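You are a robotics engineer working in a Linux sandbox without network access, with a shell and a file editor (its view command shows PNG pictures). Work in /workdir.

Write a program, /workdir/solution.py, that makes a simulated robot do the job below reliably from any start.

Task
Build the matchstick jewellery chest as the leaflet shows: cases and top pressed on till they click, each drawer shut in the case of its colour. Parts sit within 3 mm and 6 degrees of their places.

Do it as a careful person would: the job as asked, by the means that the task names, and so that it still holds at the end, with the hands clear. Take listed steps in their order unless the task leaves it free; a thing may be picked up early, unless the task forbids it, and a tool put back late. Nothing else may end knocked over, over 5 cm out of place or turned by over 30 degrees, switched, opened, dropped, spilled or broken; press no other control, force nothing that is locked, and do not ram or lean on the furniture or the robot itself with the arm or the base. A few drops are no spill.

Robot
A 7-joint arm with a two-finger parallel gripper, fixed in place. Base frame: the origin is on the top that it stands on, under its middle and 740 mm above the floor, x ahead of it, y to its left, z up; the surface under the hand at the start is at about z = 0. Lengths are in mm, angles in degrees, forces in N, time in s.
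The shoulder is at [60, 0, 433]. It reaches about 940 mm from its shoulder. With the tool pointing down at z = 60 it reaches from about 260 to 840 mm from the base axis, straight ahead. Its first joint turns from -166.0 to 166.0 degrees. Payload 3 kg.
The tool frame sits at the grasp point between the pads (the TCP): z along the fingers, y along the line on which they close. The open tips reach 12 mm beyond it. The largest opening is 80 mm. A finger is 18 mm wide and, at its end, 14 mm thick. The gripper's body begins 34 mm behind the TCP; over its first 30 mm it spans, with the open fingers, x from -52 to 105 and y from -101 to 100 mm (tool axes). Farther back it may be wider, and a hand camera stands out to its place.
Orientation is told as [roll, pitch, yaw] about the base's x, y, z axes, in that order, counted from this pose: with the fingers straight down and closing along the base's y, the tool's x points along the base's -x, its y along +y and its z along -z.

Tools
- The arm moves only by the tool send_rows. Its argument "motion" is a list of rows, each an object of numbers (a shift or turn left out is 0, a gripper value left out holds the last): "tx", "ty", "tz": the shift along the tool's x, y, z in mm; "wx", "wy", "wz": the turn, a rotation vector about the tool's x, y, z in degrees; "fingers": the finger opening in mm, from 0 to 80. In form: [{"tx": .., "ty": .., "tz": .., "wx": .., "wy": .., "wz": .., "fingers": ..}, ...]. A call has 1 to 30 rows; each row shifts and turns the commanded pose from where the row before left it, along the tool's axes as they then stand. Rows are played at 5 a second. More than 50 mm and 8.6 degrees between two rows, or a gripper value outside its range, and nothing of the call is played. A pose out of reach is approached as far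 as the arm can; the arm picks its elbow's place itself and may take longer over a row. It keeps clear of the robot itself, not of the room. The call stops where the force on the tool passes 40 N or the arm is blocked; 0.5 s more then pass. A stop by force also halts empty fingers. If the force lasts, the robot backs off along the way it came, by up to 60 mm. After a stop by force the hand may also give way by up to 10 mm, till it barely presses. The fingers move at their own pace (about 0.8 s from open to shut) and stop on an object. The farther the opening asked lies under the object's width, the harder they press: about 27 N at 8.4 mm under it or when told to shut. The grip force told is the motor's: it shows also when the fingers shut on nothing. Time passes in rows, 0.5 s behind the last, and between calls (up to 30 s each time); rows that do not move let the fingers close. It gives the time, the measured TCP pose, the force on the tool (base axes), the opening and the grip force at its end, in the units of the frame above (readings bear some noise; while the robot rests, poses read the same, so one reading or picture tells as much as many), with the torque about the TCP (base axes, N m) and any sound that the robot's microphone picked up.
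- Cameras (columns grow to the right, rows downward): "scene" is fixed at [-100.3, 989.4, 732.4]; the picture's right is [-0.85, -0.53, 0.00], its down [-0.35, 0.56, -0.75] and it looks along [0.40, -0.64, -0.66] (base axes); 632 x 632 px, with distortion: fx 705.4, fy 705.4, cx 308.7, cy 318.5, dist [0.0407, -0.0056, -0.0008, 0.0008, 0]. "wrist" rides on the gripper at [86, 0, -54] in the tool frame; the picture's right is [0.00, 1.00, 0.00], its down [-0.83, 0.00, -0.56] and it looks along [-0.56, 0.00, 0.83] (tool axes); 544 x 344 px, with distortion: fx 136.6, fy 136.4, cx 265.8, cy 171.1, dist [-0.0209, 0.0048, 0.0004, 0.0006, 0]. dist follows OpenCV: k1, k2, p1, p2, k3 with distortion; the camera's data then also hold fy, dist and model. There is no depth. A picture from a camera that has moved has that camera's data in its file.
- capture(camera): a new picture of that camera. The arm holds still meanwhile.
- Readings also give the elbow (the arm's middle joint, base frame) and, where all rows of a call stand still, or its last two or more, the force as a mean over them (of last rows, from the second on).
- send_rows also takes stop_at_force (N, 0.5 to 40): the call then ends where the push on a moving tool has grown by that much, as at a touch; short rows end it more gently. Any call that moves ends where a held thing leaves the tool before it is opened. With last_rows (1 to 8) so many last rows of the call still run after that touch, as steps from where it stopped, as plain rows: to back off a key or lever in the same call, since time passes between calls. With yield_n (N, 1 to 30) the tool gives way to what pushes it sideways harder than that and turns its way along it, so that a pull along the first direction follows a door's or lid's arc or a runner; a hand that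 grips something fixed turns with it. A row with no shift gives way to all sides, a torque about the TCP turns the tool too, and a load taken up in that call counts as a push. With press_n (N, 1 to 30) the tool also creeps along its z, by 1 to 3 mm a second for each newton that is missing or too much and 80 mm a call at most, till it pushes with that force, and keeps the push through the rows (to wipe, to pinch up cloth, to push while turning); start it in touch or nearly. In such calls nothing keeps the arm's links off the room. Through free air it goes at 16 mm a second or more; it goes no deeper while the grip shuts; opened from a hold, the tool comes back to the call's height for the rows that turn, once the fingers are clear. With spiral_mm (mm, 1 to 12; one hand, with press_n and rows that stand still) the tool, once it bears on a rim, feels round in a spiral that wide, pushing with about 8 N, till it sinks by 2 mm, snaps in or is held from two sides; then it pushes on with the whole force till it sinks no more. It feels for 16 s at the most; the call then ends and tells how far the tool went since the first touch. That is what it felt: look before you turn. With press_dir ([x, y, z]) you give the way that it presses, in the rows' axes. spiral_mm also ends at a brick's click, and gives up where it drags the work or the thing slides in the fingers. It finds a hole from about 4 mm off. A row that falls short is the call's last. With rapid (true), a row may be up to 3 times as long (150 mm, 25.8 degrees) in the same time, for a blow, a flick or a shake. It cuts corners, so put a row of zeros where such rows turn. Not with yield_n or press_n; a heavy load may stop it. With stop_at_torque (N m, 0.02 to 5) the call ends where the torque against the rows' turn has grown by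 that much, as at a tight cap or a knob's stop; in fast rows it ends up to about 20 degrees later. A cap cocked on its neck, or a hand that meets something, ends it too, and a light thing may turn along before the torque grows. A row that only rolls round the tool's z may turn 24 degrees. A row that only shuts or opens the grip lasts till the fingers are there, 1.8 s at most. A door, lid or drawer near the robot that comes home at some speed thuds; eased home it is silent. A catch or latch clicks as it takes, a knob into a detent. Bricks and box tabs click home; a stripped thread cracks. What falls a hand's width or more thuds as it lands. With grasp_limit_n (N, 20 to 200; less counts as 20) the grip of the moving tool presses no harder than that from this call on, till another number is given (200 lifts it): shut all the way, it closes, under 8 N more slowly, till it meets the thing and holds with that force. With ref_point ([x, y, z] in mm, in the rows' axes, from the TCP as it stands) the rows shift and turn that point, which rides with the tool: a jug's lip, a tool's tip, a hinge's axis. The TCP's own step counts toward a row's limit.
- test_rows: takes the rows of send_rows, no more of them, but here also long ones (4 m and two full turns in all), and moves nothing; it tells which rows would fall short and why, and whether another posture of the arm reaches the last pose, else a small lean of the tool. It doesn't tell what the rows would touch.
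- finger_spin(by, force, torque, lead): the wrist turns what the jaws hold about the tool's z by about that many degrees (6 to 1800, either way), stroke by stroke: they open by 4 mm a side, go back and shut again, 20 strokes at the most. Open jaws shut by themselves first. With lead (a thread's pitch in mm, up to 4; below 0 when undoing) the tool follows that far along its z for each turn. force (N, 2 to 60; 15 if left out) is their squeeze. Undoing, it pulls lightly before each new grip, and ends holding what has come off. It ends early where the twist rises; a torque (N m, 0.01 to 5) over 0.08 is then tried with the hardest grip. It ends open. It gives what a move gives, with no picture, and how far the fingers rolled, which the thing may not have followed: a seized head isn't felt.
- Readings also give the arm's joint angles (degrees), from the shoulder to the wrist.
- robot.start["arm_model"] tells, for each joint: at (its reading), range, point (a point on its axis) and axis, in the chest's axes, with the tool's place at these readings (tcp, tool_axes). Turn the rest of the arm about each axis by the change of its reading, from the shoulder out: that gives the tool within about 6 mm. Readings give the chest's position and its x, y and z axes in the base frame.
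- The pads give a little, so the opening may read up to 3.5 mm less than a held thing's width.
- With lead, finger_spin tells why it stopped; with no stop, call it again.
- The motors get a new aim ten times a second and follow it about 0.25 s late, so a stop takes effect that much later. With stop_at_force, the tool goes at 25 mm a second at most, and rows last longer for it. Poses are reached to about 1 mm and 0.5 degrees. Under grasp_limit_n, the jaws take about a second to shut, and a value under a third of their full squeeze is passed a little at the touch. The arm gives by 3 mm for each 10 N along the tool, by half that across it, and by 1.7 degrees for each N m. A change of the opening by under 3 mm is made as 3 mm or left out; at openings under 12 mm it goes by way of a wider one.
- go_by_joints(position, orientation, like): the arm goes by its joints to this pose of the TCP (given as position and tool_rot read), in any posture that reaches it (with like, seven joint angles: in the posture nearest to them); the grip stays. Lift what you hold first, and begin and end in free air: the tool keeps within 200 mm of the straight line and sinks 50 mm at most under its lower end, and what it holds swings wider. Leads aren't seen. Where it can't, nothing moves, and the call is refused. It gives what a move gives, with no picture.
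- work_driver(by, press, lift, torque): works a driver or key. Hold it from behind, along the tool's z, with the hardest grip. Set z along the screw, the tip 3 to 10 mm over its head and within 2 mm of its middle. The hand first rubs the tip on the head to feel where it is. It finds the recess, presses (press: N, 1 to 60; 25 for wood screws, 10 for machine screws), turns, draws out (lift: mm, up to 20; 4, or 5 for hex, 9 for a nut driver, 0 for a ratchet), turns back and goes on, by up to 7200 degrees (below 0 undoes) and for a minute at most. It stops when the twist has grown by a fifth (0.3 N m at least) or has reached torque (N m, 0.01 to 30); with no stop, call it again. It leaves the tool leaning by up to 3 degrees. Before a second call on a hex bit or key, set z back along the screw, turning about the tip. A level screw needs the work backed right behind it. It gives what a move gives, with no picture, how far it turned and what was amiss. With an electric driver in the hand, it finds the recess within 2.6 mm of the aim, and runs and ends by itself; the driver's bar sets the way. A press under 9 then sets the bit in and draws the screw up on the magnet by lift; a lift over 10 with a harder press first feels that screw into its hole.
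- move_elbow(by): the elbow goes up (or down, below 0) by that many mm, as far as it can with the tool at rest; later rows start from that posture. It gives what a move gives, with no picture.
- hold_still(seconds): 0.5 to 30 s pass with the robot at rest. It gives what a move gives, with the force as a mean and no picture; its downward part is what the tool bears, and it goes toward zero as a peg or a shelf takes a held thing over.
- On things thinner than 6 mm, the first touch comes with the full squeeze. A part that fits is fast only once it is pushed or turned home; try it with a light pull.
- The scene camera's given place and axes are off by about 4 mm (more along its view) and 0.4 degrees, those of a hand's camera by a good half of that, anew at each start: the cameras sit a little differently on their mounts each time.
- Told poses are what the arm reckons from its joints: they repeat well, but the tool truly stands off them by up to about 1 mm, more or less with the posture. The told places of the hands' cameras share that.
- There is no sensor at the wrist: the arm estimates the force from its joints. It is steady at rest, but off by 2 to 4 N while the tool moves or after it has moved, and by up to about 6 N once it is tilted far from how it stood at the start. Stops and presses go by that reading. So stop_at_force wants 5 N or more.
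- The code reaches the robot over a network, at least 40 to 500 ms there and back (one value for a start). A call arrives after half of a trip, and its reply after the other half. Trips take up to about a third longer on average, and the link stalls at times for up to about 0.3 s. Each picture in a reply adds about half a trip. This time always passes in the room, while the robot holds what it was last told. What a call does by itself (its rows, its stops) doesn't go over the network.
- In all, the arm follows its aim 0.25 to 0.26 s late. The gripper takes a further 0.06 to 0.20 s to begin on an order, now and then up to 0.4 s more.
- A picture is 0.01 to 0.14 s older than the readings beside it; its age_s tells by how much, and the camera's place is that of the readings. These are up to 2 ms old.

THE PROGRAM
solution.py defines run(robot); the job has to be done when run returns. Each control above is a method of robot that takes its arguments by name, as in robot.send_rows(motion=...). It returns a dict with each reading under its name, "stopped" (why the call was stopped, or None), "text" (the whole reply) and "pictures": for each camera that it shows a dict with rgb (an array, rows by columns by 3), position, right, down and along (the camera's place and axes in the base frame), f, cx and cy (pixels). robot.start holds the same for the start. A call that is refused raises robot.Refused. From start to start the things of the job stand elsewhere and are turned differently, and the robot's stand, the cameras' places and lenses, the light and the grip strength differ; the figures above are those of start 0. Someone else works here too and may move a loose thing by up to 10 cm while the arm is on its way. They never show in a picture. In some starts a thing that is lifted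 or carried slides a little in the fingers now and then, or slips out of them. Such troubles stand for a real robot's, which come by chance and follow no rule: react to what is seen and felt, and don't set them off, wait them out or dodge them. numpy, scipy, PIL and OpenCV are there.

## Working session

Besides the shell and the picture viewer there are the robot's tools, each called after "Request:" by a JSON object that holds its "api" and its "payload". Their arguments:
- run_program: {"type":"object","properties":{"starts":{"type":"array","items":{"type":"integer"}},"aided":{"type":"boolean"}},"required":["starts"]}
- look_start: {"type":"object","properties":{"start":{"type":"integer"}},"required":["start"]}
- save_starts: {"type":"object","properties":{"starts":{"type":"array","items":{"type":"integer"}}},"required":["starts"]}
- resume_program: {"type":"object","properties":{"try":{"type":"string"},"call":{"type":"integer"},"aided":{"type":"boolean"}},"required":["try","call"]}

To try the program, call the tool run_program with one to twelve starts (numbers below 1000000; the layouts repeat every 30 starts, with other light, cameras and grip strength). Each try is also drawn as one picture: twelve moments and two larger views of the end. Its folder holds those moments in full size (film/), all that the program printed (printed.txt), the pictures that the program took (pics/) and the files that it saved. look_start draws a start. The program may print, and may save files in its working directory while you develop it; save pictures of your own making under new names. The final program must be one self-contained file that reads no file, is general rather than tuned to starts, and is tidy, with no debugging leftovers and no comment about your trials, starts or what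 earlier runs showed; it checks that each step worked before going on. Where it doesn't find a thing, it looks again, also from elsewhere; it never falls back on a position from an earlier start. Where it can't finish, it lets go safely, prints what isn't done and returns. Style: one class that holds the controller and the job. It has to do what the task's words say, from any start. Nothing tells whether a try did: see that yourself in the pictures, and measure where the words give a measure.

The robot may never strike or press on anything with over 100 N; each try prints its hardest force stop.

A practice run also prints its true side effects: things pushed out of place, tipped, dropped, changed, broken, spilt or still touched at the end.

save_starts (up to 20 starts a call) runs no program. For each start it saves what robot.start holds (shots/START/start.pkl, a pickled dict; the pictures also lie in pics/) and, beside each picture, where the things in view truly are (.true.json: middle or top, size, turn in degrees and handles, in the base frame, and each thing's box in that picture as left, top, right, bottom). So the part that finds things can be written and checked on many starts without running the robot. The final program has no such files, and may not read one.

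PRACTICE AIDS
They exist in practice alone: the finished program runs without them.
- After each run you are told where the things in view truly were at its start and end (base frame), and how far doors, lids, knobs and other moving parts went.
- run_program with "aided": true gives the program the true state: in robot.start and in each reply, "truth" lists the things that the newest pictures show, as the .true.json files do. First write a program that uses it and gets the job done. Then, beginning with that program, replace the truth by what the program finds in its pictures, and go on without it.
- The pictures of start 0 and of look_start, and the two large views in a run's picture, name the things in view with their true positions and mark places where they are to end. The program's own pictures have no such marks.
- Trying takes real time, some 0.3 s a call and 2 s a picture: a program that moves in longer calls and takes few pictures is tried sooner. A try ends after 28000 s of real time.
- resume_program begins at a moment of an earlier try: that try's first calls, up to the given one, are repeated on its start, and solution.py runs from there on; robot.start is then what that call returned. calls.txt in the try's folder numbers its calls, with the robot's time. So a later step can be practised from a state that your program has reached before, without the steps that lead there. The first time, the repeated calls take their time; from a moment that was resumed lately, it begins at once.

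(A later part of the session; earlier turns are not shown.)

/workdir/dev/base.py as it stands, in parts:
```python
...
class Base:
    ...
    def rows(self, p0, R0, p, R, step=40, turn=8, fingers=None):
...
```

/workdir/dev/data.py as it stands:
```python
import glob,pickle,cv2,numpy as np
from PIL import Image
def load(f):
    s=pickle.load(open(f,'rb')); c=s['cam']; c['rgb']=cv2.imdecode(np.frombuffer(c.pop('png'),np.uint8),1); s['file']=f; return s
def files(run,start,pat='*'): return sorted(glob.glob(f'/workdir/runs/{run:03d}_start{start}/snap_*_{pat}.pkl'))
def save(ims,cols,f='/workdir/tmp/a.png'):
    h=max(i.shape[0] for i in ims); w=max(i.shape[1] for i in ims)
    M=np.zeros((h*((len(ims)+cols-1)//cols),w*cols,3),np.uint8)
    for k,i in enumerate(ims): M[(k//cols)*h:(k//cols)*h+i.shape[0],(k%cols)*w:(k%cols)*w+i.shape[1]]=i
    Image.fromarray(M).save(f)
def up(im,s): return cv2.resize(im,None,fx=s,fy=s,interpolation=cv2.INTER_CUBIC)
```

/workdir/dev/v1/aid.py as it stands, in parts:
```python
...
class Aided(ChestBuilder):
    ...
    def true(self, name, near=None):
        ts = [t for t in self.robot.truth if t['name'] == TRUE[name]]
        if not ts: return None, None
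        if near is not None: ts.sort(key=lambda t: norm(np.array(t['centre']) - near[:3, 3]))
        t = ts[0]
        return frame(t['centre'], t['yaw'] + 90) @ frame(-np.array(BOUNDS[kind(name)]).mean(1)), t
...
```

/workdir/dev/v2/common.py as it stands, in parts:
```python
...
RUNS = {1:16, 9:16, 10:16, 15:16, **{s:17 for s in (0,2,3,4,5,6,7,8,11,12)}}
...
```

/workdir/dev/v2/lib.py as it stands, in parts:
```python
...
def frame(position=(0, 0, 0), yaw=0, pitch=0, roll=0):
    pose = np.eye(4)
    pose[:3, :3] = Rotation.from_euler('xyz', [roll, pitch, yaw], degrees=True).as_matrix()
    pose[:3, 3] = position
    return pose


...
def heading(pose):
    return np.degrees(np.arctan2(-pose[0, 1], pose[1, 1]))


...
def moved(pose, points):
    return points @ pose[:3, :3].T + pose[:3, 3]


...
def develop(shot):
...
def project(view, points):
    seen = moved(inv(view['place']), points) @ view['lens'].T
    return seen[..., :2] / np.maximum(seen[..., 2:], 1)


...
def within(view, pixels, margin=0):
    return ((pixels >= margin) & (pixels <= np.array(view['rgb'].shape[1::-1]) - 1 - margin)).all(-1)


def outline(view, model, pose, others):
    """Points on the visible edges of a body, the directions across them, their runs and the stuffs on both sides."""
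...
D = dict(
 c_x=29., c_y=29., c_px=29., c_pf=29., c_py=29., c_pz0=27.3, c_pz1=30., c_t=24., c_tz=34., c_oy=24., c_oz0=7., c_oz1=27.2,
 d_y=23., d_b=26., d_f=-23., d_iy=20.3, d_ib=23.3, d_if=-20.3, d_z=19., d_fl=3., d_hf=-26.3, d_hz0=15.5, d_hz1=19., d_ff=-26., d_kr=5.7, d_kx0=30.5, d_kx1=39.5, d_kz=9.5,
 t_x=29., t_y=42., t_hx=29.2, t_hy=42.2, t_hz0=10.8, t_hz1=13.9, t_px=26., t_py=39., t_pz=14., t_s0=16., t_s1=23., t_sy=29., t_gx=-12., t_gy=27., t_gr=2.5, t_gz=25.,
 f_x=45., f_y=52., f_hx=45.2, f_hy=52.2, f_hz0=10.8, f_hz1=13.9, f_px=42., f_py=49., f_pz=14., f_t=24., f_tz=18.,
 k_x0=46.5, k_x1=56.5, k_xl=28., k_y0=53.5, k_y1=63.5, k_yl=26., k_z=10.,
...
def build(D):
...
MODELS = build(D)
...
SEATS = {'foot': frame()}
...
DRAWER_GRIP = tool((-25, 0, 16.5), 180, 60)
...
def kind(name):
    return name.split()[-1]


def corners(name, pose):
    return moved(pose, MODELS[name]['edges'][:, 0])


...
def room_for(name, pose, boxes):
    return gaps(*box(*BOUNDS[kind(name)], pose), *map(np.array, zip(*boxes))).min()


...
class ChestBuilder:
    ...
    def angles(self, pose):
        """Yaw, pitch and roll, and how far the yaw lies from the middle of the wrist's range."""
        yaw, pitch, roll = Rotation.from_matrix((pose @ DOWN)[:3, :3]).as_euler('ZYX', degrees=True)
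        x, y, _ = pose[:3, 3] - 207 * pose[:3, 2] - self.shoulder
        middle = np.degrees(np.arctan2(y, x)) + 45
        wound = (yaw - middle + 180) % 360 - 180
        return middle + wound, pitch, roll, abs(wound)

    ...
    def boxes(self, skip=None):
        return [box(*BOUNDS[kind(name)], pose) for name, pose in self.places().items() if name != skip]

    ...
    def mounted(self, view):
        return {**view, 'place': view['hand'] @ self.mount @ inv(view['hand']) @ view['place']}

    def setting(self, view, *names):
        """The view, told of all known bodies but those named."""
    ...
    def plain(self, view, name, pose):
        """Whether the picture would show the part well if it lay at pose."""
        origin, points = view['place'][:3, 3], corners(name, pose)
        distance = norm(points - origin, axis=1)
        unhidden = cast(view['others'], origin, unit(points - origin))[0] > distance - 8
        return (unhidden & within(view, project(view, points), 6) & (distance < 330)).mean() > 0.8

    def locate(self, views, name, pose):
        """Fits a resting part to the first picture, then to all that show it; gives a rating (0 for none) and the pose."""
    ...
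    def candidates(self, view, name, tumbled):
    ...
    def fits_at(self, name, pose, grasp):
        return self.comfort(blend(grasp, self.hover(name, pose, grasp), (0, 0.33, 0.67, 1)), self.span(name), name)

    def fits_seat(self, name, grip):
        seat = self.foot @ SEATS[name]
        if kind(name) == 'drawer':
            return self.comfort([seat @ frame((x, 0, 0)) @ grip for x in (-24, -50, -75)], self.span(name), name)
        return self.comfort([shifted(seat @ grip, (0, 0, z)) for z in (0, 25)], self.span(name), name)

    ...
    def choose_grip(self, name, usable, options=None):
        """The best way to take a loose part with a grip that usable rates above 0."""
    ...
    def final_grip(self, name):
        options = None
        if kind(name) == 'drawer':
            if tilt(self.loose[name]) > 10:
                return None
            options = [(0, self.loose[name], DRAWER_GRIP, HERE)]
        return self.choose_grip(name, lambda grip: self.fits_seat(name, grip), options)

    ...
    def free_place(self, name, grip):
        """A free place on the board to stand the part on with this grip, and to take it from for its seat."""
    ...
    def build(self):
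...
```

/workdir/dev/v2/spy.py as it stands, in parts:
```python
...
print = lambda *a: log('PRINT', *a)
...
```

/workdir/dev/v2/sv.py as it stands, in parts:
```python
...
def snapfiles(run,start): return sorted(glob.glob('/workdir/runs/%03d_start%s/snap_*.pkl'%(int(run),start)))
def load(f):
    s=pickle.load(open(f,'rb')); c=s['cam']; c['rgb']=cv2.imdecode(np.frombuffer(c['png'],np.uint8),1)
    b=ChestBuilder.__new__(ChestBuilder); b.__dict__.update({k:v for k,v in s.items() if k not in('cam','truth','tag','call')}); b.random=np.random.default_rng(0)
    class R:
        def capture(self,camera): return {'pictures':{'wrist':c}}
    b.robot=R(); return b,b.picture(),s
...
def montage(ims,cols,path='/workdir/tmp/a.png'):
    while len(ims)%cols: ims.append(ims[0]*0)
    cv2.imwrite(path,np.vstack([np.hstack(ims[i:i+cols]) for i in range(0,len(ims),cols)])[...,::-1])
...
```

```bash
cd /workdir; cat runs/026_start6/log.txt | cut -c1-220
```

```text
y 0.0 z 0.4 [-27.3  -0.    0. ] p0.1 F[0. 0. 0.] [-24.9  -0.2  -0.1] p0.1 F[-0. -0.  0.] [-22.4   0.2   0.5] p-0.1 F[0. 0. 2.] TOWER [-0.7  0.1  0.2  0.   0.8 -0. ]
y 0.0 z 1.0 [-28.    0.1   1.2] p-0.2 F[-0. -0.  2.] [-25.1  -0.2   1. ] p-0.1 F[0. 1. 1.] [-22.5   0.7   1. ] p-0.1 F[ 1. -0.  0.] TOWER [-0.   0.2  0.2 -0.   0.  -0.2]
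y 0.0 z 1.6 [-27.1   0.1   1.3] p-0.2 F[-0. -0. -0.] [-24.7  -0.4   1.4] p-0.1 F[-1. -2.  1.] [-22.8   0.2   2. ] p-0.1 F[ 0. -1. -1.] TOWER [ 1.   0.   0.1  0.   0.2 -0.2]
y 0.0 z 2.2 [-27.9  -0.5   2.4] p-0.0 F[-0. -1.  0.] [-25.    0.3   1.9] p0.1 F[-0. -1. -0.] [-22.7  -0.5   1.5] p0.1 F[ 0. -2.  0.] TOWER [0.7 0.  0.  0.1 0.1 0.5]
y 0.0 z 2.8 [-27.3  -0.    2.5] p0.2 F[ 0. -0. -1.] [-25.4  -0.3   2.6] p0.1 F[-1. -0. -2.] [-22.2  -0.5   2.6] p0.2 F[-3.  1. -2.] TOWER [ 1.5  0.2  0.7  0.   1.1 -0.1]
y 0.0 z -0.2 [-27.6   0.1  -0.3] p0.1 F[-1. -0. -0.] [-26.4   0.    0.5] p0.1 F[-6.  0.  2.] [-25.4   0.3   1.2] p-0.1 F[-9. -3.  7.] TOWER [ 2.6 -0.   0.8 -0.1  0.3  0.1]
y 0.0 z -0.8 [-27.9   0.3  -0.6] p0.3 F[2. 0. 1.] [-27.    0.1  -0.2] p0.1 F[-2. -0.  4.] [-25.4   0.5   0.8] p-0.1 F[-6. -1.  8.] TOWER [ 2.7 -0.3  1.4  0.1  1.7 -0. ]
y 0.6 z 1.0 [-27.7   0.2   1.1] p-0.1 F[-2. -2. -1.] [-24.9   0.4   0.7] p-0.0 F[-1. -2. -0.] [-23.    0.8   0.6] p-0.0 F[-4. -2.  1.] TOWER [-0.6  0.3 -0.   0.   0.8  0.2]
y 1.2 z 1.0 [-27.4   1.    1.3] p-0.2 F[-1. -0.  2.] [-25.8   0.9   1. ] p0.3 F[-2.  0.  1.] [-22.    1.2   1.3] p-0.2 F[-0. -0. -2.] TOWER [ 1.3  0.4  0.2 -0.4 -0.3 -0.6]
y 1.8 z 1.0 [-28.1   1.4   0.4] p0.4 F[ 0.  1. -2.] [-26.3   1.2   0.9] p-0.1 F[-3. -2. -1.] [-24.4   1.4   1.9] p-0.1 F[-5. -5.  3.] TOWER [ 1.8  0.7  1.5 -0.3  2.5 -0.1]
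y -0.6 z 1.0 [-27.   -0.5   1.3] p0.2 F[-2. -2. -0.] [-25.1   0.1   0.9] p0.2 F[-1. -1. -0.] [-22.9  -0.4   1.1] p-0.3 F[-0. -1.  1.] TOWER [-0.8 -0.4  0.1  0.   1.   0.5]
y -1.2 z 1.0 [-27.9  -1.4   1.2] p0.0 F[ 0. -1.  0.] [-25.2  -1.1   1. ] p-0.1 F[-2. -2.  0.] [-22.5  -1.    0.6] p-0.1 F[-1. -0.  2.] TOWER [-0.5 -0.3  0.1  0.   0.9  0.9]
y -1.8 z 1.0 [-28.   -1.8   1.1] p-0.2 F[-2.  3. -1.] [-26.3  -1.1   1.5] p-0.2 F[-4.  3.  0.] [-21.9  -1.3   0.4] p-0.2 F[-1.  3. -0.] TOWER [ 0.  -0.7  0.4  0.4  0.5 -0. ]
```

```bash
cd /workdir/dev/v2; export OMP_NUM_THREADS=1; python sv.py 25 6 "[40,41,42,50]" 2 7 1 "(210,110,320,215)"
```

```text
(no output)
```

View /workdir/tmp/a.png

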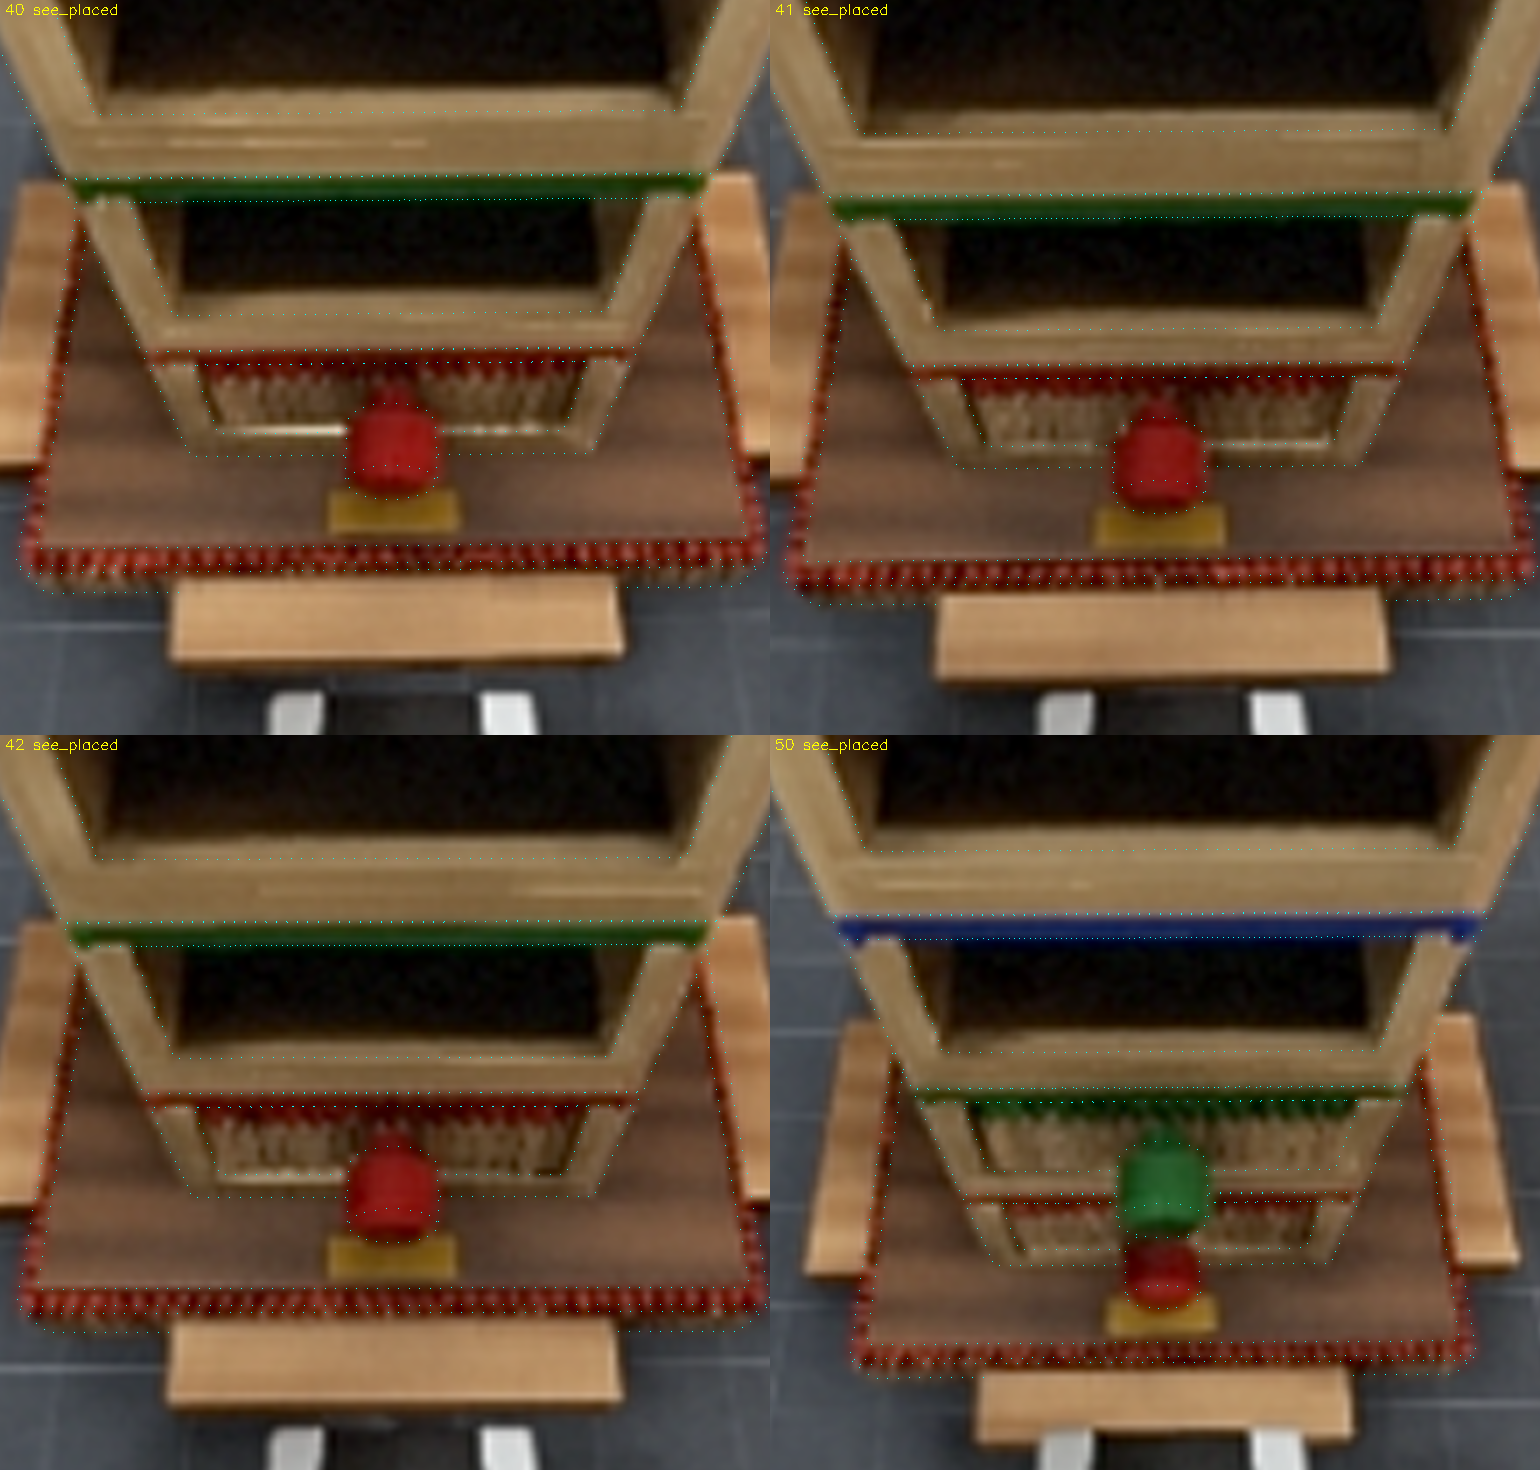

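```bash
cd /workdir; ls start0 start0/pics shots/6 shots/6/pics; python - <<'E'
import json,glob,pickle
d=json.load(open('shots/6/pics/000_scene.true.json')); print(d.keys()); print(d['things'][0]); print({k:v for k,v in d.items() if k!='things'})
for r in sorted(glob.glob('runs/01[67]_*')):
    fs=sorted(glob.glob(r+'/snap_*.pkl'))
    if not fs: continue
    s=pickle.load(open(fs[-1],'rb')); T={t['name']:t for t in s['truth']}
    import numpy as np
    if 'chest top' not in T: continue
    a=np.radians(T['chest top']['yaw']+90); u=np.array([np.cos(a),np.sin(a),0])
    print(r,[round(float((np.array(t['centre'])-T['chest top']['centre'])@u),1) for n,t in T.items() if 'little drawer' in n])
E
grep -n "def shut" -A22 dev/v1/core.py | head -40; grep -n "55.5" -B8 -A8 dev/v1/core.py | head -50
```

```text
shots/6:
pics
start.pkl

shots/6/pics:
000_scene.json
000_scene.png
000_scene.true.json
000_wrist.json
000_wrist.png
000_wrist.true.json

start0:
pics

start0/pics:
000_scene.json
000_scene.png
000_wrist.json
000_wrist.png
dict_keys(['time_s', 'things'])
{'name': 'red little drawer', 'centre': [328.0, 180.0, 36.0], 'size': [46.0, 66.0, 19.0], 'yaw': -90.0, 'tilt': 0, 'foot_top_z': [27.0, 46.0], 'box': [296, 281, 337, 306]}
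{'time_s': 0.0}
runs/016_start1 [-9.2, -8.5, -9.2, -9.9]
runs/016_start10 [-10.0, -10.0, -10.0, -9.0]
runs/016_start15 [-80.0, -180.0, -180.0, -80.0]
runs/016_start9 [-10.0, -10.0, -9.0, -9.0]
runs/017_start0 [-9.0, -9.0, -9.0, -9.0]
runs/017_start11 [-9.0, -9.0, -9.0, -9.0]
runs/017_start12 [-8.0, -8.0, -8.0, -8.0]
runs/017_start2 [42.0, -58.0, -58.0, 42.0]
runs/017_start3 [-20.0, -17.0, -13.0, -238.0]
runs/017_start4 [-20.0, -17.0, -193.0, -229.0]
runs/017_start5 [-10.0, -9.0, -10.0, -9.0]
runs/017_start6 [-9.0, -9.0, -9.0, -9.0]
runs/017_start7 [-7.8, -65.8, -9.2, -8.5]
runs/017_start8 [-9.0, -9.0, -9.0, -9.0]
436-            self.settle(at(depth), 0.4)
437-        self.look_at_chest()
438-        self.move(at(32), 3)
439-        self.let_go()
440-        self.move(self.foot @ SEATS[name] @ tool((-80, 0, 12), 180, 60), 10)
441-        self.fingers(0)
442-        self.move(self.foot @ SEATS[name] @ tool((-78, 0, 9.5), 180, 60), 10)
443-        self.move(self.foot @ SEATS[name] @ tool((-60, 0, 9.5), 180, 60), 3)
444:        self.settle(self.foot @ SEATS[name] @ tool((-55.5, 0, 9.5), 180, 60), 0.4)
445-        self.move(self.foot @ SEATS[name] @ tool((-85, 0, 15), 180, 60), 10)
446-        self.built.append(name)
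447-        self.check(name, True)
448-
449-    def build(self):
450-        self.survey()
451-        steps = {'case': self.press_on, 'top': self.press_on, 'drawer': self.slide_in,
452-                 'mirror': self.stand_on, 'cone': self.stand_on}
```

View /workdir/start0/pics/000_scene.png

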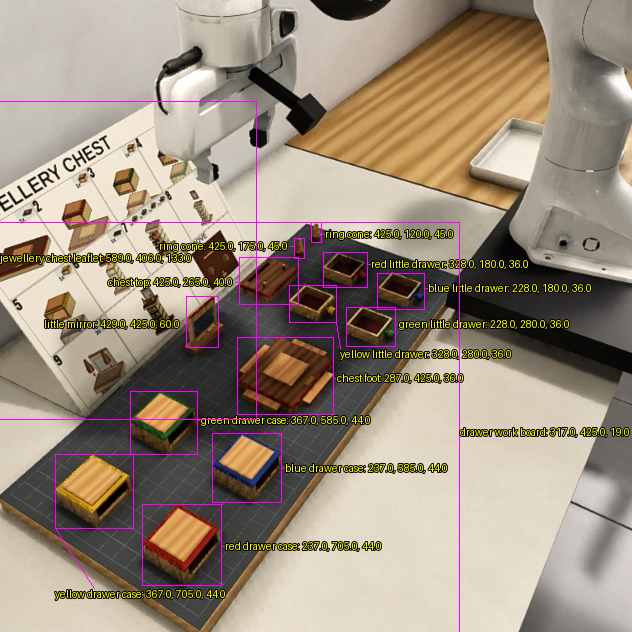

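```bash
cd /workdir; grep -n -E "^take (mirror|left|right)|PRINT.*(cone|mirror)|FOUND|travel" runs/025_start6/log.txt | cut -c1-170 | head -30; cd dev/v2;  export OMP_NUM_THREADS=1; cat > t14.py <<'E'
from sv import *
np.set_printoptions(suppress=True,precision=2,linewidth=200)
for run,start in [(24,0),(24,7),(24,9),(24,2),(24,10)]:
    b,v,s=load(snapfiles(run,start)[-1]); L=dict(b.loose)
    b.loose={}; b.built=['foot']
    L['left cone']=b.board@frame((138,-250,0)); L['right cone']=b.board@frame((138,-305,0)); L['blue drawer']=b.board@frame((-53,-245,0))
    b.loose=L; b.lost={}
    for n in list(SEATS)[1:]:
        c=b.final_grip(n); txt='final'
        if c is None:
            c=b.choose_grip(n,lambda g:b.free_place(n,g) is not None); txt='regrip'
        if c is None: print(start,n,'NONE')
        else:
            g=c[0]@c[1]@c[2]
            print(start,n,txt,c[1][:3,3],np.array(b.angles(g))-(heading(b.board),0,0,0),'at %.1f'%b.fits_at(n,c[0],g),'seat %.1f'%b.fits_seat(n,c[1] if txt=='final' or kind(n)!='drawer' else DRAWER_GRIP), txt=='regrip' and (inv(b.board)@b.free_place(n,c[1]))[:2,3]) if kind(n) in ('cone','mirror') or b.fits_at(n,c[0],g)<.9 else 0
        del b.loose[n]; b.built.append(n)
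E
python t14.py 2>&1 | grep -v -i -E "gimbal|return self"
```

```text
2:  FOUND 6 yellow case [ 78.1 280.8   0.1   0.    0.   -2.6] BAD [-0.1  0.2  0. ] a-3 t0/0 2s
4:  FOUND 7 right cone [140.6  25.   -0.    0.    0.  130.8] BAD [  3.8 274.3  -0.5] a0 t0/0 1s
309:  FOUND 150 mirror [141.8 -33.5   0.    0.    0.   -2.4] BAD [  1.3 -34.1  -0. ] a-2 t0/0 0s
311:take mirror [-0.  0. 55.] [-2.4 15.  -0.  90. ] #691 t1130
313:  FOUND 151 mirror [184.3 -70.2   0.    0.    0.   77.3] BAD [ 43.9 -70.9  -0. ] a77 t0/0 0s
315:PRINT no way to take the mirror
316:PRINT no way to take the mirror
317:PRINT no way to take the mirror
318:PRINT no way to take the mirror
319:PRINT no way to take the mirror
320:take left cone [-1.5  0.  18. ] [110.2  40.    0.   27.6] #710 t1159
323:take left cone [-1.5  0.  18. ] [150.   40.    0.   18.6] #728 t1191
326:take left cone [-1.5  0.  18. ] [150.   40.    0.   18.6] #744 t1212
329:take left cone [-1.5  0.  18. ] [150.   40.    0.   18.6] #760 t1232
332:take left cone [-1.5  0.  18. ] [150.   40.    0.   18.6] #776 t1253
335:take left cone [-1.5  0.  18. ] [150.   40.    0.   18.6] #792 t1274
338:take left cone [-1.5  0.  18. ] [150.   40.    0.   18.6] #808 t1295
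341:take left cone [-1.5  0.  18. ] [150.   40.    0.   18.6] #824 t1316
344:PRINT no way to take the left cone
345:take left cone [-1.5  0.  18. ] [150.   40.    0.   18.6] #843 t1342
348:take left cone [-1.5  0.  18. ] [150.   40.    0.   18.6] #859 t1363
351:take left cone [-1.5  0.  18. ] [150.   40.    0.   18.6] #875 t1384
354:take left cone [-1.5  0.  18. ] [150.   40.    0.   18.6] #891 t1405
357:take left cone [-1.5  0.  18. ] [150.   40.    0.   18.6] #908 t1427
360:take left cone [-1.5  0.  18. ] [150.   40.    0.   18.6] #924 t1448
363:take left cone [-1.5  0.  18. ] [150.   40.    0.   18.6] #940 t1468
366:take left cone [-1.5  0.  18. ] [150.   40.    0.   18.6] #956 t1490
369:PRINT no way to take the left cone
370:take left cone [-1.5  0.  18. ] [150.   40.    0.   18.6] #977 t1518
373:take left cone [-1.5  0.  18. ] [150.   40.    0.   18.6] #993 t1539
0 mirror final [-0.  0. 42.] [-0.26 15.    0.   90.5 ] at 1.0 seat 1.0 False
0 left cone regrip [-1.5  -0.   17.98] [120.    40.     0.    30.54] at 1.0 seat -2.2 [-66. 150.]
0 right cone regrip [-1.5   0.   17.98] [120.    40.     0.    36.48] at 1.0 seat -2.2 [-66. 150.]
Traceback (most recent call last):
  File "/workdir/dev/v2/t14.py", line 9, in <module>
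    c=b.final_grip(n); txt='final'
  File "/workdir/dev/v2/lib.py", line 964, in final_grip
    if tilt(self.loose[name]) > 10:
            ~~~~~~~~~~^^^^^^
KeyError: 'red drawer'
```

```bash
cd /workdir/dev/v2;  export OMP_NUM_THREADS=1; cat > t15.py <<'E'
from sv import *
import collections
LAY={'red case':(-50,280),'green case':(80,160),'blue case':(-50,160),'yellow case':(80,280),'red drawer':(47,-245),'green drawer':(-53,-145),'blue drawer':(-53,-245),'yellow drawer':(47,-145),'top':(138,-160),'mirror':(142,0),'left cone':(138,-250),'right cone':(138,-305)}
R=collections.defaultdict(list)
for run,start in [(24,0),(24,7),(24,11),(24,9),(24,2),(24,10),(25,6)]:
    S=[load(f) for f in snapfiles(run,start)[:8]]; b=S[-1][0]
    for k in range(5): S[k]=(S[k][0],b.mounted(S[k][1]),S[k][2])
    for name in ('mirror','left cone'):
        b.loose={n:b.board@frame((*p,0)) for n,p in LAY.items() if kind(n)!=kind(name) and (name!='mirror' or kind(n)!='cone')}; b.lost={name:b.board}; b.holder=None if name=='mirror' else b.loose['mirror']
        V=[b.setting(s[1]) for s in S]
        for k in range(8):
          for multi in (1,0):
            views=[V[k]]+[v for i,v in enumerate(V[:7]) if i!=k and multi]
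            if multi: C=b.candidates(V[k],name,False)
            for pose in C:
                r,p=b.locate(views,name,pose); q=inv(b.board)@p
                if room_for(name,p,b.boxes())<-5: continue
                d=min(norm(q[:2,3]-LAY[n]) for n in LAY if kind(n)==kind(name)); ok=d<4 and (name!='mirror' or abs(heading(q))<8)
                n=1+sum(b.plain(v,name,p) for v in views[1:])
                if r: R[name,multi,ok].append((round(r,2),start,k,n,*q[:2,3].round().astype(int).tolist(),round(heading(q))))
for key,v in sorted(R.items()):
    v.sort(reverse=not key[2]); print(key,len(v),'median',v[len(v)//2][0],*[tuple(map(float,x[:1]))+x[1:] for x in v[:9]])
E
python t15.py
```

```text
('left cone', 0, np.False_) 2 median 0.9 (0.93, 6, 7, 1, 51, -22, 111) (0.9, 6, 7, 1, 52, -22, 31)
('left cone', 0, True) 26 median 1.38 (1.08, 11, 5, 1, 138, -250, -32) (1.11, 11, 5, 1, 138, -250, 60) (1.24, 7, 5, 1, 138, -250, 115) (1.25, 7, 5, 1, 138, -250, 25) (1.27, 2, 5, 1, 138, -250, 76) (1.28, 7, 5, 1, 138, -250, -153) (1.3, 7, 5, 1, 138, -250, 150) (1.33, 0, 5, 1, 139, -305, -146) (1.33, 0, 5, 1, 139, -305, 124)
('left cone', 1, True) 26 median 1.38 (1.08, 11, 5, np.int64(1), 138, -250, -32) (1.11, 11, 5, np.int64(1), 138, -250, 60) (1.24, 7, 5, np.int64(1), 138, -250, 115) (1.25, 7, 5, np.int64(1), 138, -250, 25) (1.27, 2, 5, np.int64(1), 138, -250, 76) (1.28, 7, 5, np.int64(1), 138, -250, -153) (1.3, 7, 5, np.int64(1), 138, -250, 150) (1.33, 0, 5, np.int64(1), 139, -305, -146) (1.33, 0, 5, np.int64(1), 139, -305, 124)
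('mirror', 0, np.False_) 23 median 0.96 (1.12, 6, 7, 1, 137, 2, 179) (1.07, 9, 4, 1, 137, 0, 179) (1.07, 6, 4, 1, 137, 0, -179) (1.06, 9, 7, 1, 136, -2, 180) (1.06, 2, 7, 1, 137, -1, 180) (1.05, 10, 4, 1, 136, -1, -180) (1.03, 6, 4, 1, 137, 5, -180) (1.02, 7, 0, 1, 135, 0, -178) (1.01, 2, 7, 1, 137, 6, 178)
('mirror', 0, np.True_) 23 median 1.01 (0.78, 2, 3, 1, 142, -3, 0) (0.83, 10, 3, 1, 139, -2, -1) (0.89, 0, 7, 1, 142, 0, 0) (0.89, 7, 7, 1, 142, 0, 0) (0.89, 11, 7, 1, 142, -1, 0) (0.89, 11, 7, 1, 142, -1, 0) (0.9, 9, 3, 1, 140, -1, -1) (0.94, 11, 3, 1, 142, 1, 0) (0.95, 2, 7, 1, 142, 1, -1)
('mirror', 1, np.False_) 21 median 0.91 (1.0, 6, 4, np.int64(3), 137, 0, 179) (0.98, 10, 7, np.int64(4), 137, -3, -180) (0.97, 10, 3, np.int64(3), 137, -3, 180) (0.97, 9, 7, np.int64(4), 137, -2, 179) (0.96, 10, 4, np.int64(3), 137, 0, -180) (0.96, 9, 4, np.int64(1), 160, -29, 79) (0.96, 6, 3, np.int64(3), 137, -3, 178) (0.94, 6, 7, np.int64(4), 136, 2, 178) (0.93, 9, 4, np.int64(3), 136, 0, 178)
('mirror', 1, np.True_) 26 median 0.96 (0.85, 2, 3, np.int64(4), 142, -2, 0) (0.86, 0, 3, np.int64(3), 140, -1, -1) (0.86, 2, 6, np.int64(4), 140, 2, 0) (0.89, 0, 4, np.int64(3), 142, 0, 0) (0.89, 0, 7, np.int64(4), 141, 0, 0) (0.89, 7, 0, np.int64(3), 140, -1, -1) (0.89, 7, 7, np.int64(4), 142, 0, 0) (0.9, 7, 4, np.int64(3), 142, 0, 0) (0.9, 7, 4, np.int64(3), 142, 0, 0)
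```

```bash
cd /workdir/dev/v2;  export OMP_NUM_THREADS=1; cat > t16.py <<'E'
from sv import *
ims=[]
for run,start,ks in [(25,6,(3,4,7,8)),(24,9,(0,3,4,7)),(24,11,(0,3,4,7))]:
    S=[load(f) for f in snapfiles(run,start)[:9]]; b=S[-1][0]
    for k in range(5): S[k]=(S[k][0],b.mounted(S[k][1]),S[k][2])
    b.loose={}; P=b.holder=b.board@frame((142,0,0))
    for k in ks:
        v=S[k][1]; px=project(v,corners('mirror',P)); c=(px.min(0)+px.max(0))/2; r=np.abs(px-c).max()*1.35; sc=190/r
        A=np.array([[sc,0,190-sc*c[0]],[0,sc,190-sc*c[1]]])
        im=cv2.warpAffine((255*(np.clip(v['rgb'],0,255)/255)**.7).astype(np.uint8),A,(380,380),flags=cv2.INTER_CUBIC)
        for n in ('mirror','holder'):
            w=b.setting(v,n); w['others']=w['others']+[(MODELS['mirror'],P)]*(n=='holder')
            for x,y in project(v,outline(w,MODELS[n],P,w['others'])[0])@A[:,:2].T+A[:,2]: cv2.circle(im,(int(x),int(y)),1,(0,255,255),-1)
        ims.append(im)
montage(ims,4)
E
python t16.py
```

```text
(no output)
```

View /workdir/tmp/a.png

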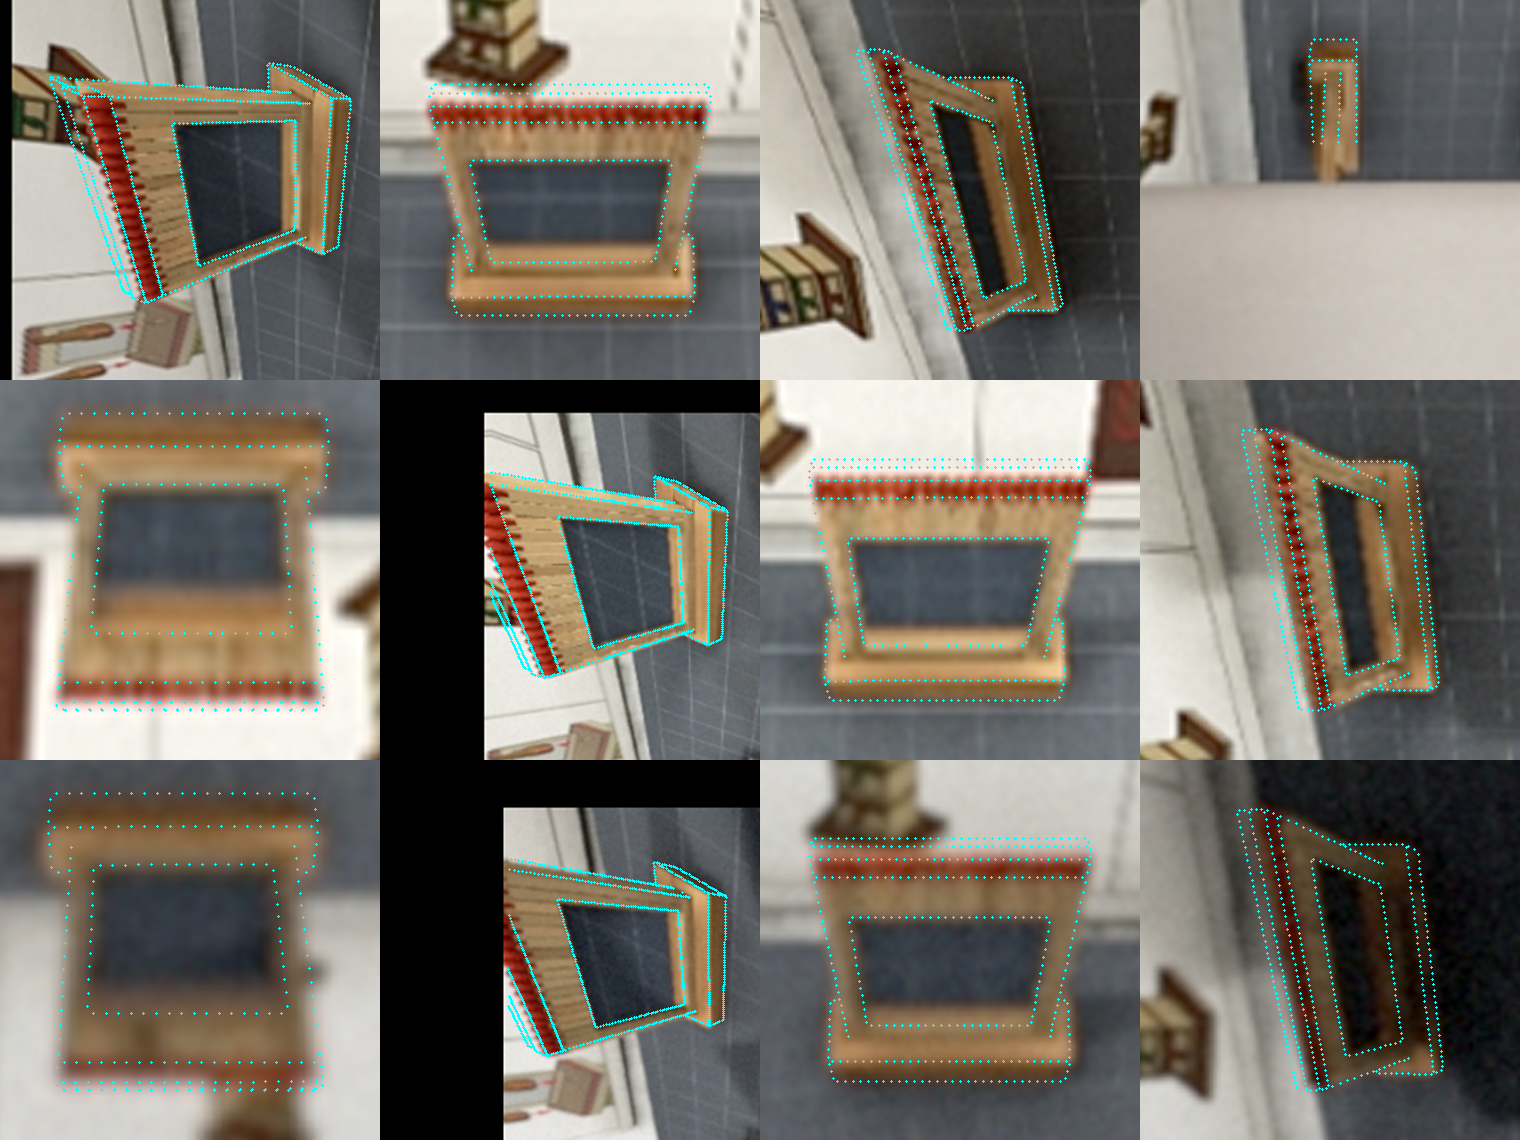

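```bash
cd /workdir/dev/v2;  export OMP_NUM_THREADS=1; cat bundle.py; cat > t17.py <<'E'
from sv import *
ims=[]
fs=snapfiles(25,6); P=None; rows=[]
for k,f in enumerate(fs):
    s=pickle.load(open(f,'rb')); P=s['board']@frame((142,0,0)); c=np.array(s['cam']['position']); d=moved(inv(P),c)
    if k>4 and norm(d-(0,0,33))<200 and d[0]>-45: rows.append((k,d.round()))
print(rows)
for k,_ in rows[:12]:
    b,v,s=load(fs[k]); P=b.board@frame((142,0,0)); px=project(v,corners('mirror',P)); c=(px.min(0)+px.max(0))/2; r=np.abs(px-c).max()*1.35; sc=190/r
    A=np.array([[sc,0,190-sc*c[0]],[0,sc,190-sc*c[1]]])
    im=cv2.warpAffine((255*(np.clip(v['rgb'],0,255)/255)**.7).astype(np.uint8),A,(380,380),flags=cv2.INTER_CUBIC)
    for x,y in project(v,outline(v,MODELS['mirror'],P,[])[0])@A[:,:2].T+A[:,2]: cv2.circle(im,(int(x),int(y)),1,(0,255,255),-1)
    cv2.putText(im,str(k),(4,14),0,.5,(255,255,0),1); ims.append(im)
montage(ims,4)
E
python t17.py
```

```text
from common import *
import scipy.sparse as sp, scipy.sparse.linalg as spl, os, time, json
np.set_printoptions(suppress=True, precision=2, linewidth=200)
if os.path.exists('dims.json'): D.update(json.load(open('dims.json')))
TRUE = {'foot': 'chest foot', 'top': 'chest top', 'mirror': 'little mirror', 'left cone': 'ring cone', 'right cone': 'ring cone'}
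for c in COLOURS: TRUE[c + ' case'] = c + ' drawer case'; TRUE[c + ' drawer'] = c + ' little drawer'
D.setdefault('s_case', 30.1); D.setdefault('s_0', 14.)
def seats(D):
    S = dict(SEATS); S.update({c + ' case': frame((0, 0, D['s_0'] + D['s_case'] * k)) for k, c in enumerate(COLOURS)}); S['top'] = frame((0, 0, D['s_0'] + 4 * D['s_case'])); return S
def edges(D):
    M = build(D); S = seats(D)
    return {**{n: m['edges'] for n, m in M.items()}, **{('T', n): moved(S[n] @ inv(SEATS[n]), moved(SEATS[n], M[n]['edges'])) for n in SEATS}}
KEYS = list(D)
def dim_jac(D):
    e0 = edges(D); out = {n: np.zeros((*e.shape, len(KEYS))) for n, e in e0.items()}
    for j, k in enumerate(KEYS):
        e1 = edges({**D, k: D[k] + 0.01})
        for n in e0: out[n][..., j] = (e1[n] - e0[n]) / 0.01
    return out
def snaps(start):
    out = []
    for f in files(RUNS[start], start):
        if 'trouble' in f: break
        if 'wrist' not in f: continue
        s = load(f); s['view'] = develop(s.pop('cam')); s['view'].pop('likeness'); s['view']['rgb'] = s['view']['rgb'].astype(np.float16); s['told'] = s['view']['place'].copy(); out.append(s)
    return out
STATE = pickle.load(open('state.pkl', 'rb')) if os.path.exists('state.pkl') else {}
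def normal_eq(start, S, reach, width, DJ, M, resid=None):
    P = STATE.setdefault(start, {}); idx = {}; prior = {}
    def par(key, sig):
        if key not in idx: idx[key] = len(idx); prior[key] = np.array(sig, float); P.setdefault(key, np.zeros(6))
        return P[key]
    rows = []; board = S[0]['foot']; ST = seats(D); sup = []
    for i, s in enumerate(S):
        err = par(('view', i), (.4, .4, .4, .06, .06, .06)); mount = par('mount', (2, 2, 2, .4, .4, .4))
        true_hand = s['pose'] @ twist(err)
        v = dict(s['view']); v['rgb'] = v['rgb'].astype(np.float32); v['place'] = true_hand @ twist(mount) @ inv(s['pose']) @ s['told']
        B = {}; K = {}
        def add(n, key, base, sig, local=np.eye(4)):
            K[n] = (key, base @ twist(par(key, sig))); B[n] = (M[n], K[n][1] @ local)
        for n, p in s['loose'].items(): add(n, (n, tuple(p[:2, 3].round())), p, (1, 1, .1, .01, .01, 1))
        for n in s['built']:
            if 'drawer' in n or 'cone' in n or n == 'mirror': B[n] = (M[n], s['foot'] @ SEATS[n])
            else: add(n, ('tower', i if i > 4 else 0), s['foot'], (1, 1, .1, .03, .03, 1), ST[n])
        for n in ('board', 'cleats'): add(n, 'board', board, (1, 1, .1, .01, .01, .5))
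        if 'mirror' in K: B['holder'] = (M['holder'], B['mirror'][1]); K['holder'] = K['mirror']
        if s['held']:
            n = s['held']; B[n] = (M[n], true_hand @ s['in_hand'])
        B['hand'] = (hand(s['opening']), true_hand)
        for n in K:
            m, p = B[n]
            if norm(moved(p, m['middle']) - v['place'][:3, 3]) > 260 and n != 'board': continue
            seen = steps_seen(v, m, p, [b for k, b in B.items() if k != n], reach)
            if seen is None: continue
            r, w = pull(seen, np.zeros(len(seen['weights'])), width)
            q = w.sum() / seen['weights'].sum(); sup.append((i, n, q))
            if q < 0.15 and reach < 3: continue
            px = project(v, seen['mean'] @ seen['points']); rad = norm((px - v['lens'][:2, 2]) / v['lens'][0, 0], axis=1)
            w = w / (1 + (rad / 1.0) ** 4)
            key, about = K[n]; tower = key[0] == 'tower'
            dj = DJ[('T', n) if tower else n][seen['edge']]; dj = dj[:, 0] + seen['share'][:, None, None] * (dj[:, 1] - dj[:, 0])
            Jd = seen['mean'] @ np.einsum('pc,pcj->pj', seen['n3'] @ about[:3, :3], dj)
            Jh = -seen['rates'] @ levers(true_hand)
            rows.append((r, w, Jd, [(idx[key], seen['rates'] @ levers(about)), (idx['mount'], Jh), (idx[('view', i)], Jh)]))
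            if resid is not None:
                e = np.rint(seen['mean'] @ seen['edge']).astype(int); sc = norm(seen['rates'][:, :3], axis=1)
                for a in zip(e, map(tuple, seen['stuffs']), r / sc, w, seen['weights']): resid.setdefault((n.split()[-1], a[0], a[1]), []).append(a[2:])
    nd = len(KEYS); N = nd + 6 * len(idx); H = np.zeros((N, N)); g = np.zeros(N); e2 = ws = 0
    for r, w, Jd, blocks in rows:
        J = np.hstack([Jd] + [b for _, b in blocks]); ii = np.r_[np.arange(nd), np.concatenate([nd + 6 * k + np.arange(6) for k, _ in blocks])]
        w = w / 0.7 ** 2; H[np.ix_(ii, ii)] += J.T @ (J * w[:, None]); g[ii] += J.T @ (w * r); e2 += (w * r * r).sum(); ws += w.sum()
    for key, k in idx.items():
        ii = nd + 6 * k + np.arange(6); H[ii, ii] += 1 / prior[key] ** 2; g[ii] -= P[key] / prior[key] ** 2
    return H, g, idx, np.sqrt(e2 / ws), sup
def apply(start, idx, x):
    for key, k in idx.items(): STATE[start][key] += x[6 * k:6 * k + 6]
if __name__ == '__main__':
    starts = list(map(int, sys.argv[1].split(','))); mode = sys.argv[2]; nd = len(KEYS)
    if mode == 'pose':
        M = build(D); DJ = dim_jac(D)
        for st in starts:
            S = snaps(st)
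            for n, reach, width in [(5, 6, 4), (5, 5, 3), (5, 4, 2), (8, 3, 1.5), (8, 2.5, 1), (99, 3, 1.5), (99, 2.5, 1)]:
                H, g, idx, rms, sup = normal_eq(st, S[:n], reach, width, DJ, M)
                apply(st, idx, np.linalg.solve(H[nd:, nd:], g[nd:]))
            print(st, len(S), 'rms %.2f' % rms, 'support %.2f' % np.median([q for *_, q in sup]), 'mount', STATE[st]['mount'], 'board', STATE[st]['board'], flush=True)
    else:
        SS = {st: snaps(st) for st in starts}
        for it in range(int(sys.argv[3])):
            M = build(D); DJ = dim_jac(D); A = np.eye(nd) / 0.5 ** 2; b = np.zeros(nd); keep = {}; resid = {}
            for st in starts:
                H, g, idx, rms, sup = normal_eq(st, SS[st], 2.5, float(sys.argv[4]), DJ, M, resid)
                X = np.linalg.solve(H[nd:, nd:], np.c_[H[nd:, :nd], g[nd:]]); A += H[:nd, :nd] - H[:nd, nd:] @ X[:, :-1]; b += g[:nd] - H[:nd, nd:] @ X[:, -1]; keep[st] = (idx, X)
                print(st, '%.2f/%.2f' % (rms, np.median([q for *_, q in sup])), end=' ', flush=True)
            x = np.linalg.solve(A, b); print('max step %.2f' % np.abs(x).max())
            for k, dx in zip(KEYS, x): D[k] += dx
            for st, (idx, X) in keep.items(): apply(st, idx, X[:, -1] - X[:, :-1] @ x)
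        print(' '.join('%s=%.2f' % kv for kv in D.items())); json.dump(D, open('dims.json', 'w')); pickle.dump(resid, open('resid.pkl', 'wb'))
    pickle.dump(STATE, open('state.pkl', 'wb'))
[(232, array([  5.,  -4., 155.])), (233, array([  6., -26., 138.])), (234, array([  4.,  22., 155.])), (235, array([ -5.,  50., 192.]))]
```

```bash
cd /workdir/dev/v2;  export OMP_NUM_THREADS=1; cat > t17.py <<'E'
from common import *
import json
D.update(json.load(open('dims.json'))); M=build(D)
ims=[]
for start in (6,9):
  for f in files(RUNS[start],start):
    if 'wrist' not in f: continue
    s=load(f)
    P=s['pose']@s['in_hand'] if s['held']=='mirror' else s['foot']@SEATS['mirror'] if 'mirror' in s['built'] else s['loose'].get('mirror')
    v=develop(s['cam']); d=moved(inv(P),v['place'][:3,3]); pts=moved(P,M['mirror']['edges'][:,0]); px=project(v,pts)
    if norm(d-(0,0,33))<160 and d[0]>-30 and within(v,px).all() and px[:,1].max()<280 and len(ims)<12:
        c=(px.min(0)+px.max(0))/2; r=np.abs(px-c).max()*1.35; sc=190/r
        A=np.array([[sc,0,190-sc*c[0]],[0,sc,190-sc*c[1]]])
        im=cv2.warpAffine((255*(np.clip(v['rgb'],0,255)/255)**.7).astype(np.uint8),A,(380,380),flags=cv2.INTER_CUBIC)
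        cv2.putText(im,str(d.round()),(4,14),0,.5,(255,255,0),1); ims.append(im)
while len(ims)%4: ims.append(ims[0]*0)
cv2.imwrite('/workdir/tmp/a.png',np.vstack([np.hstack(ims[i:i+4]) for i in range(0,len(ims),4)])[...,::-1]); print(len(ims))
E
python t17.py
```

```text
12
```

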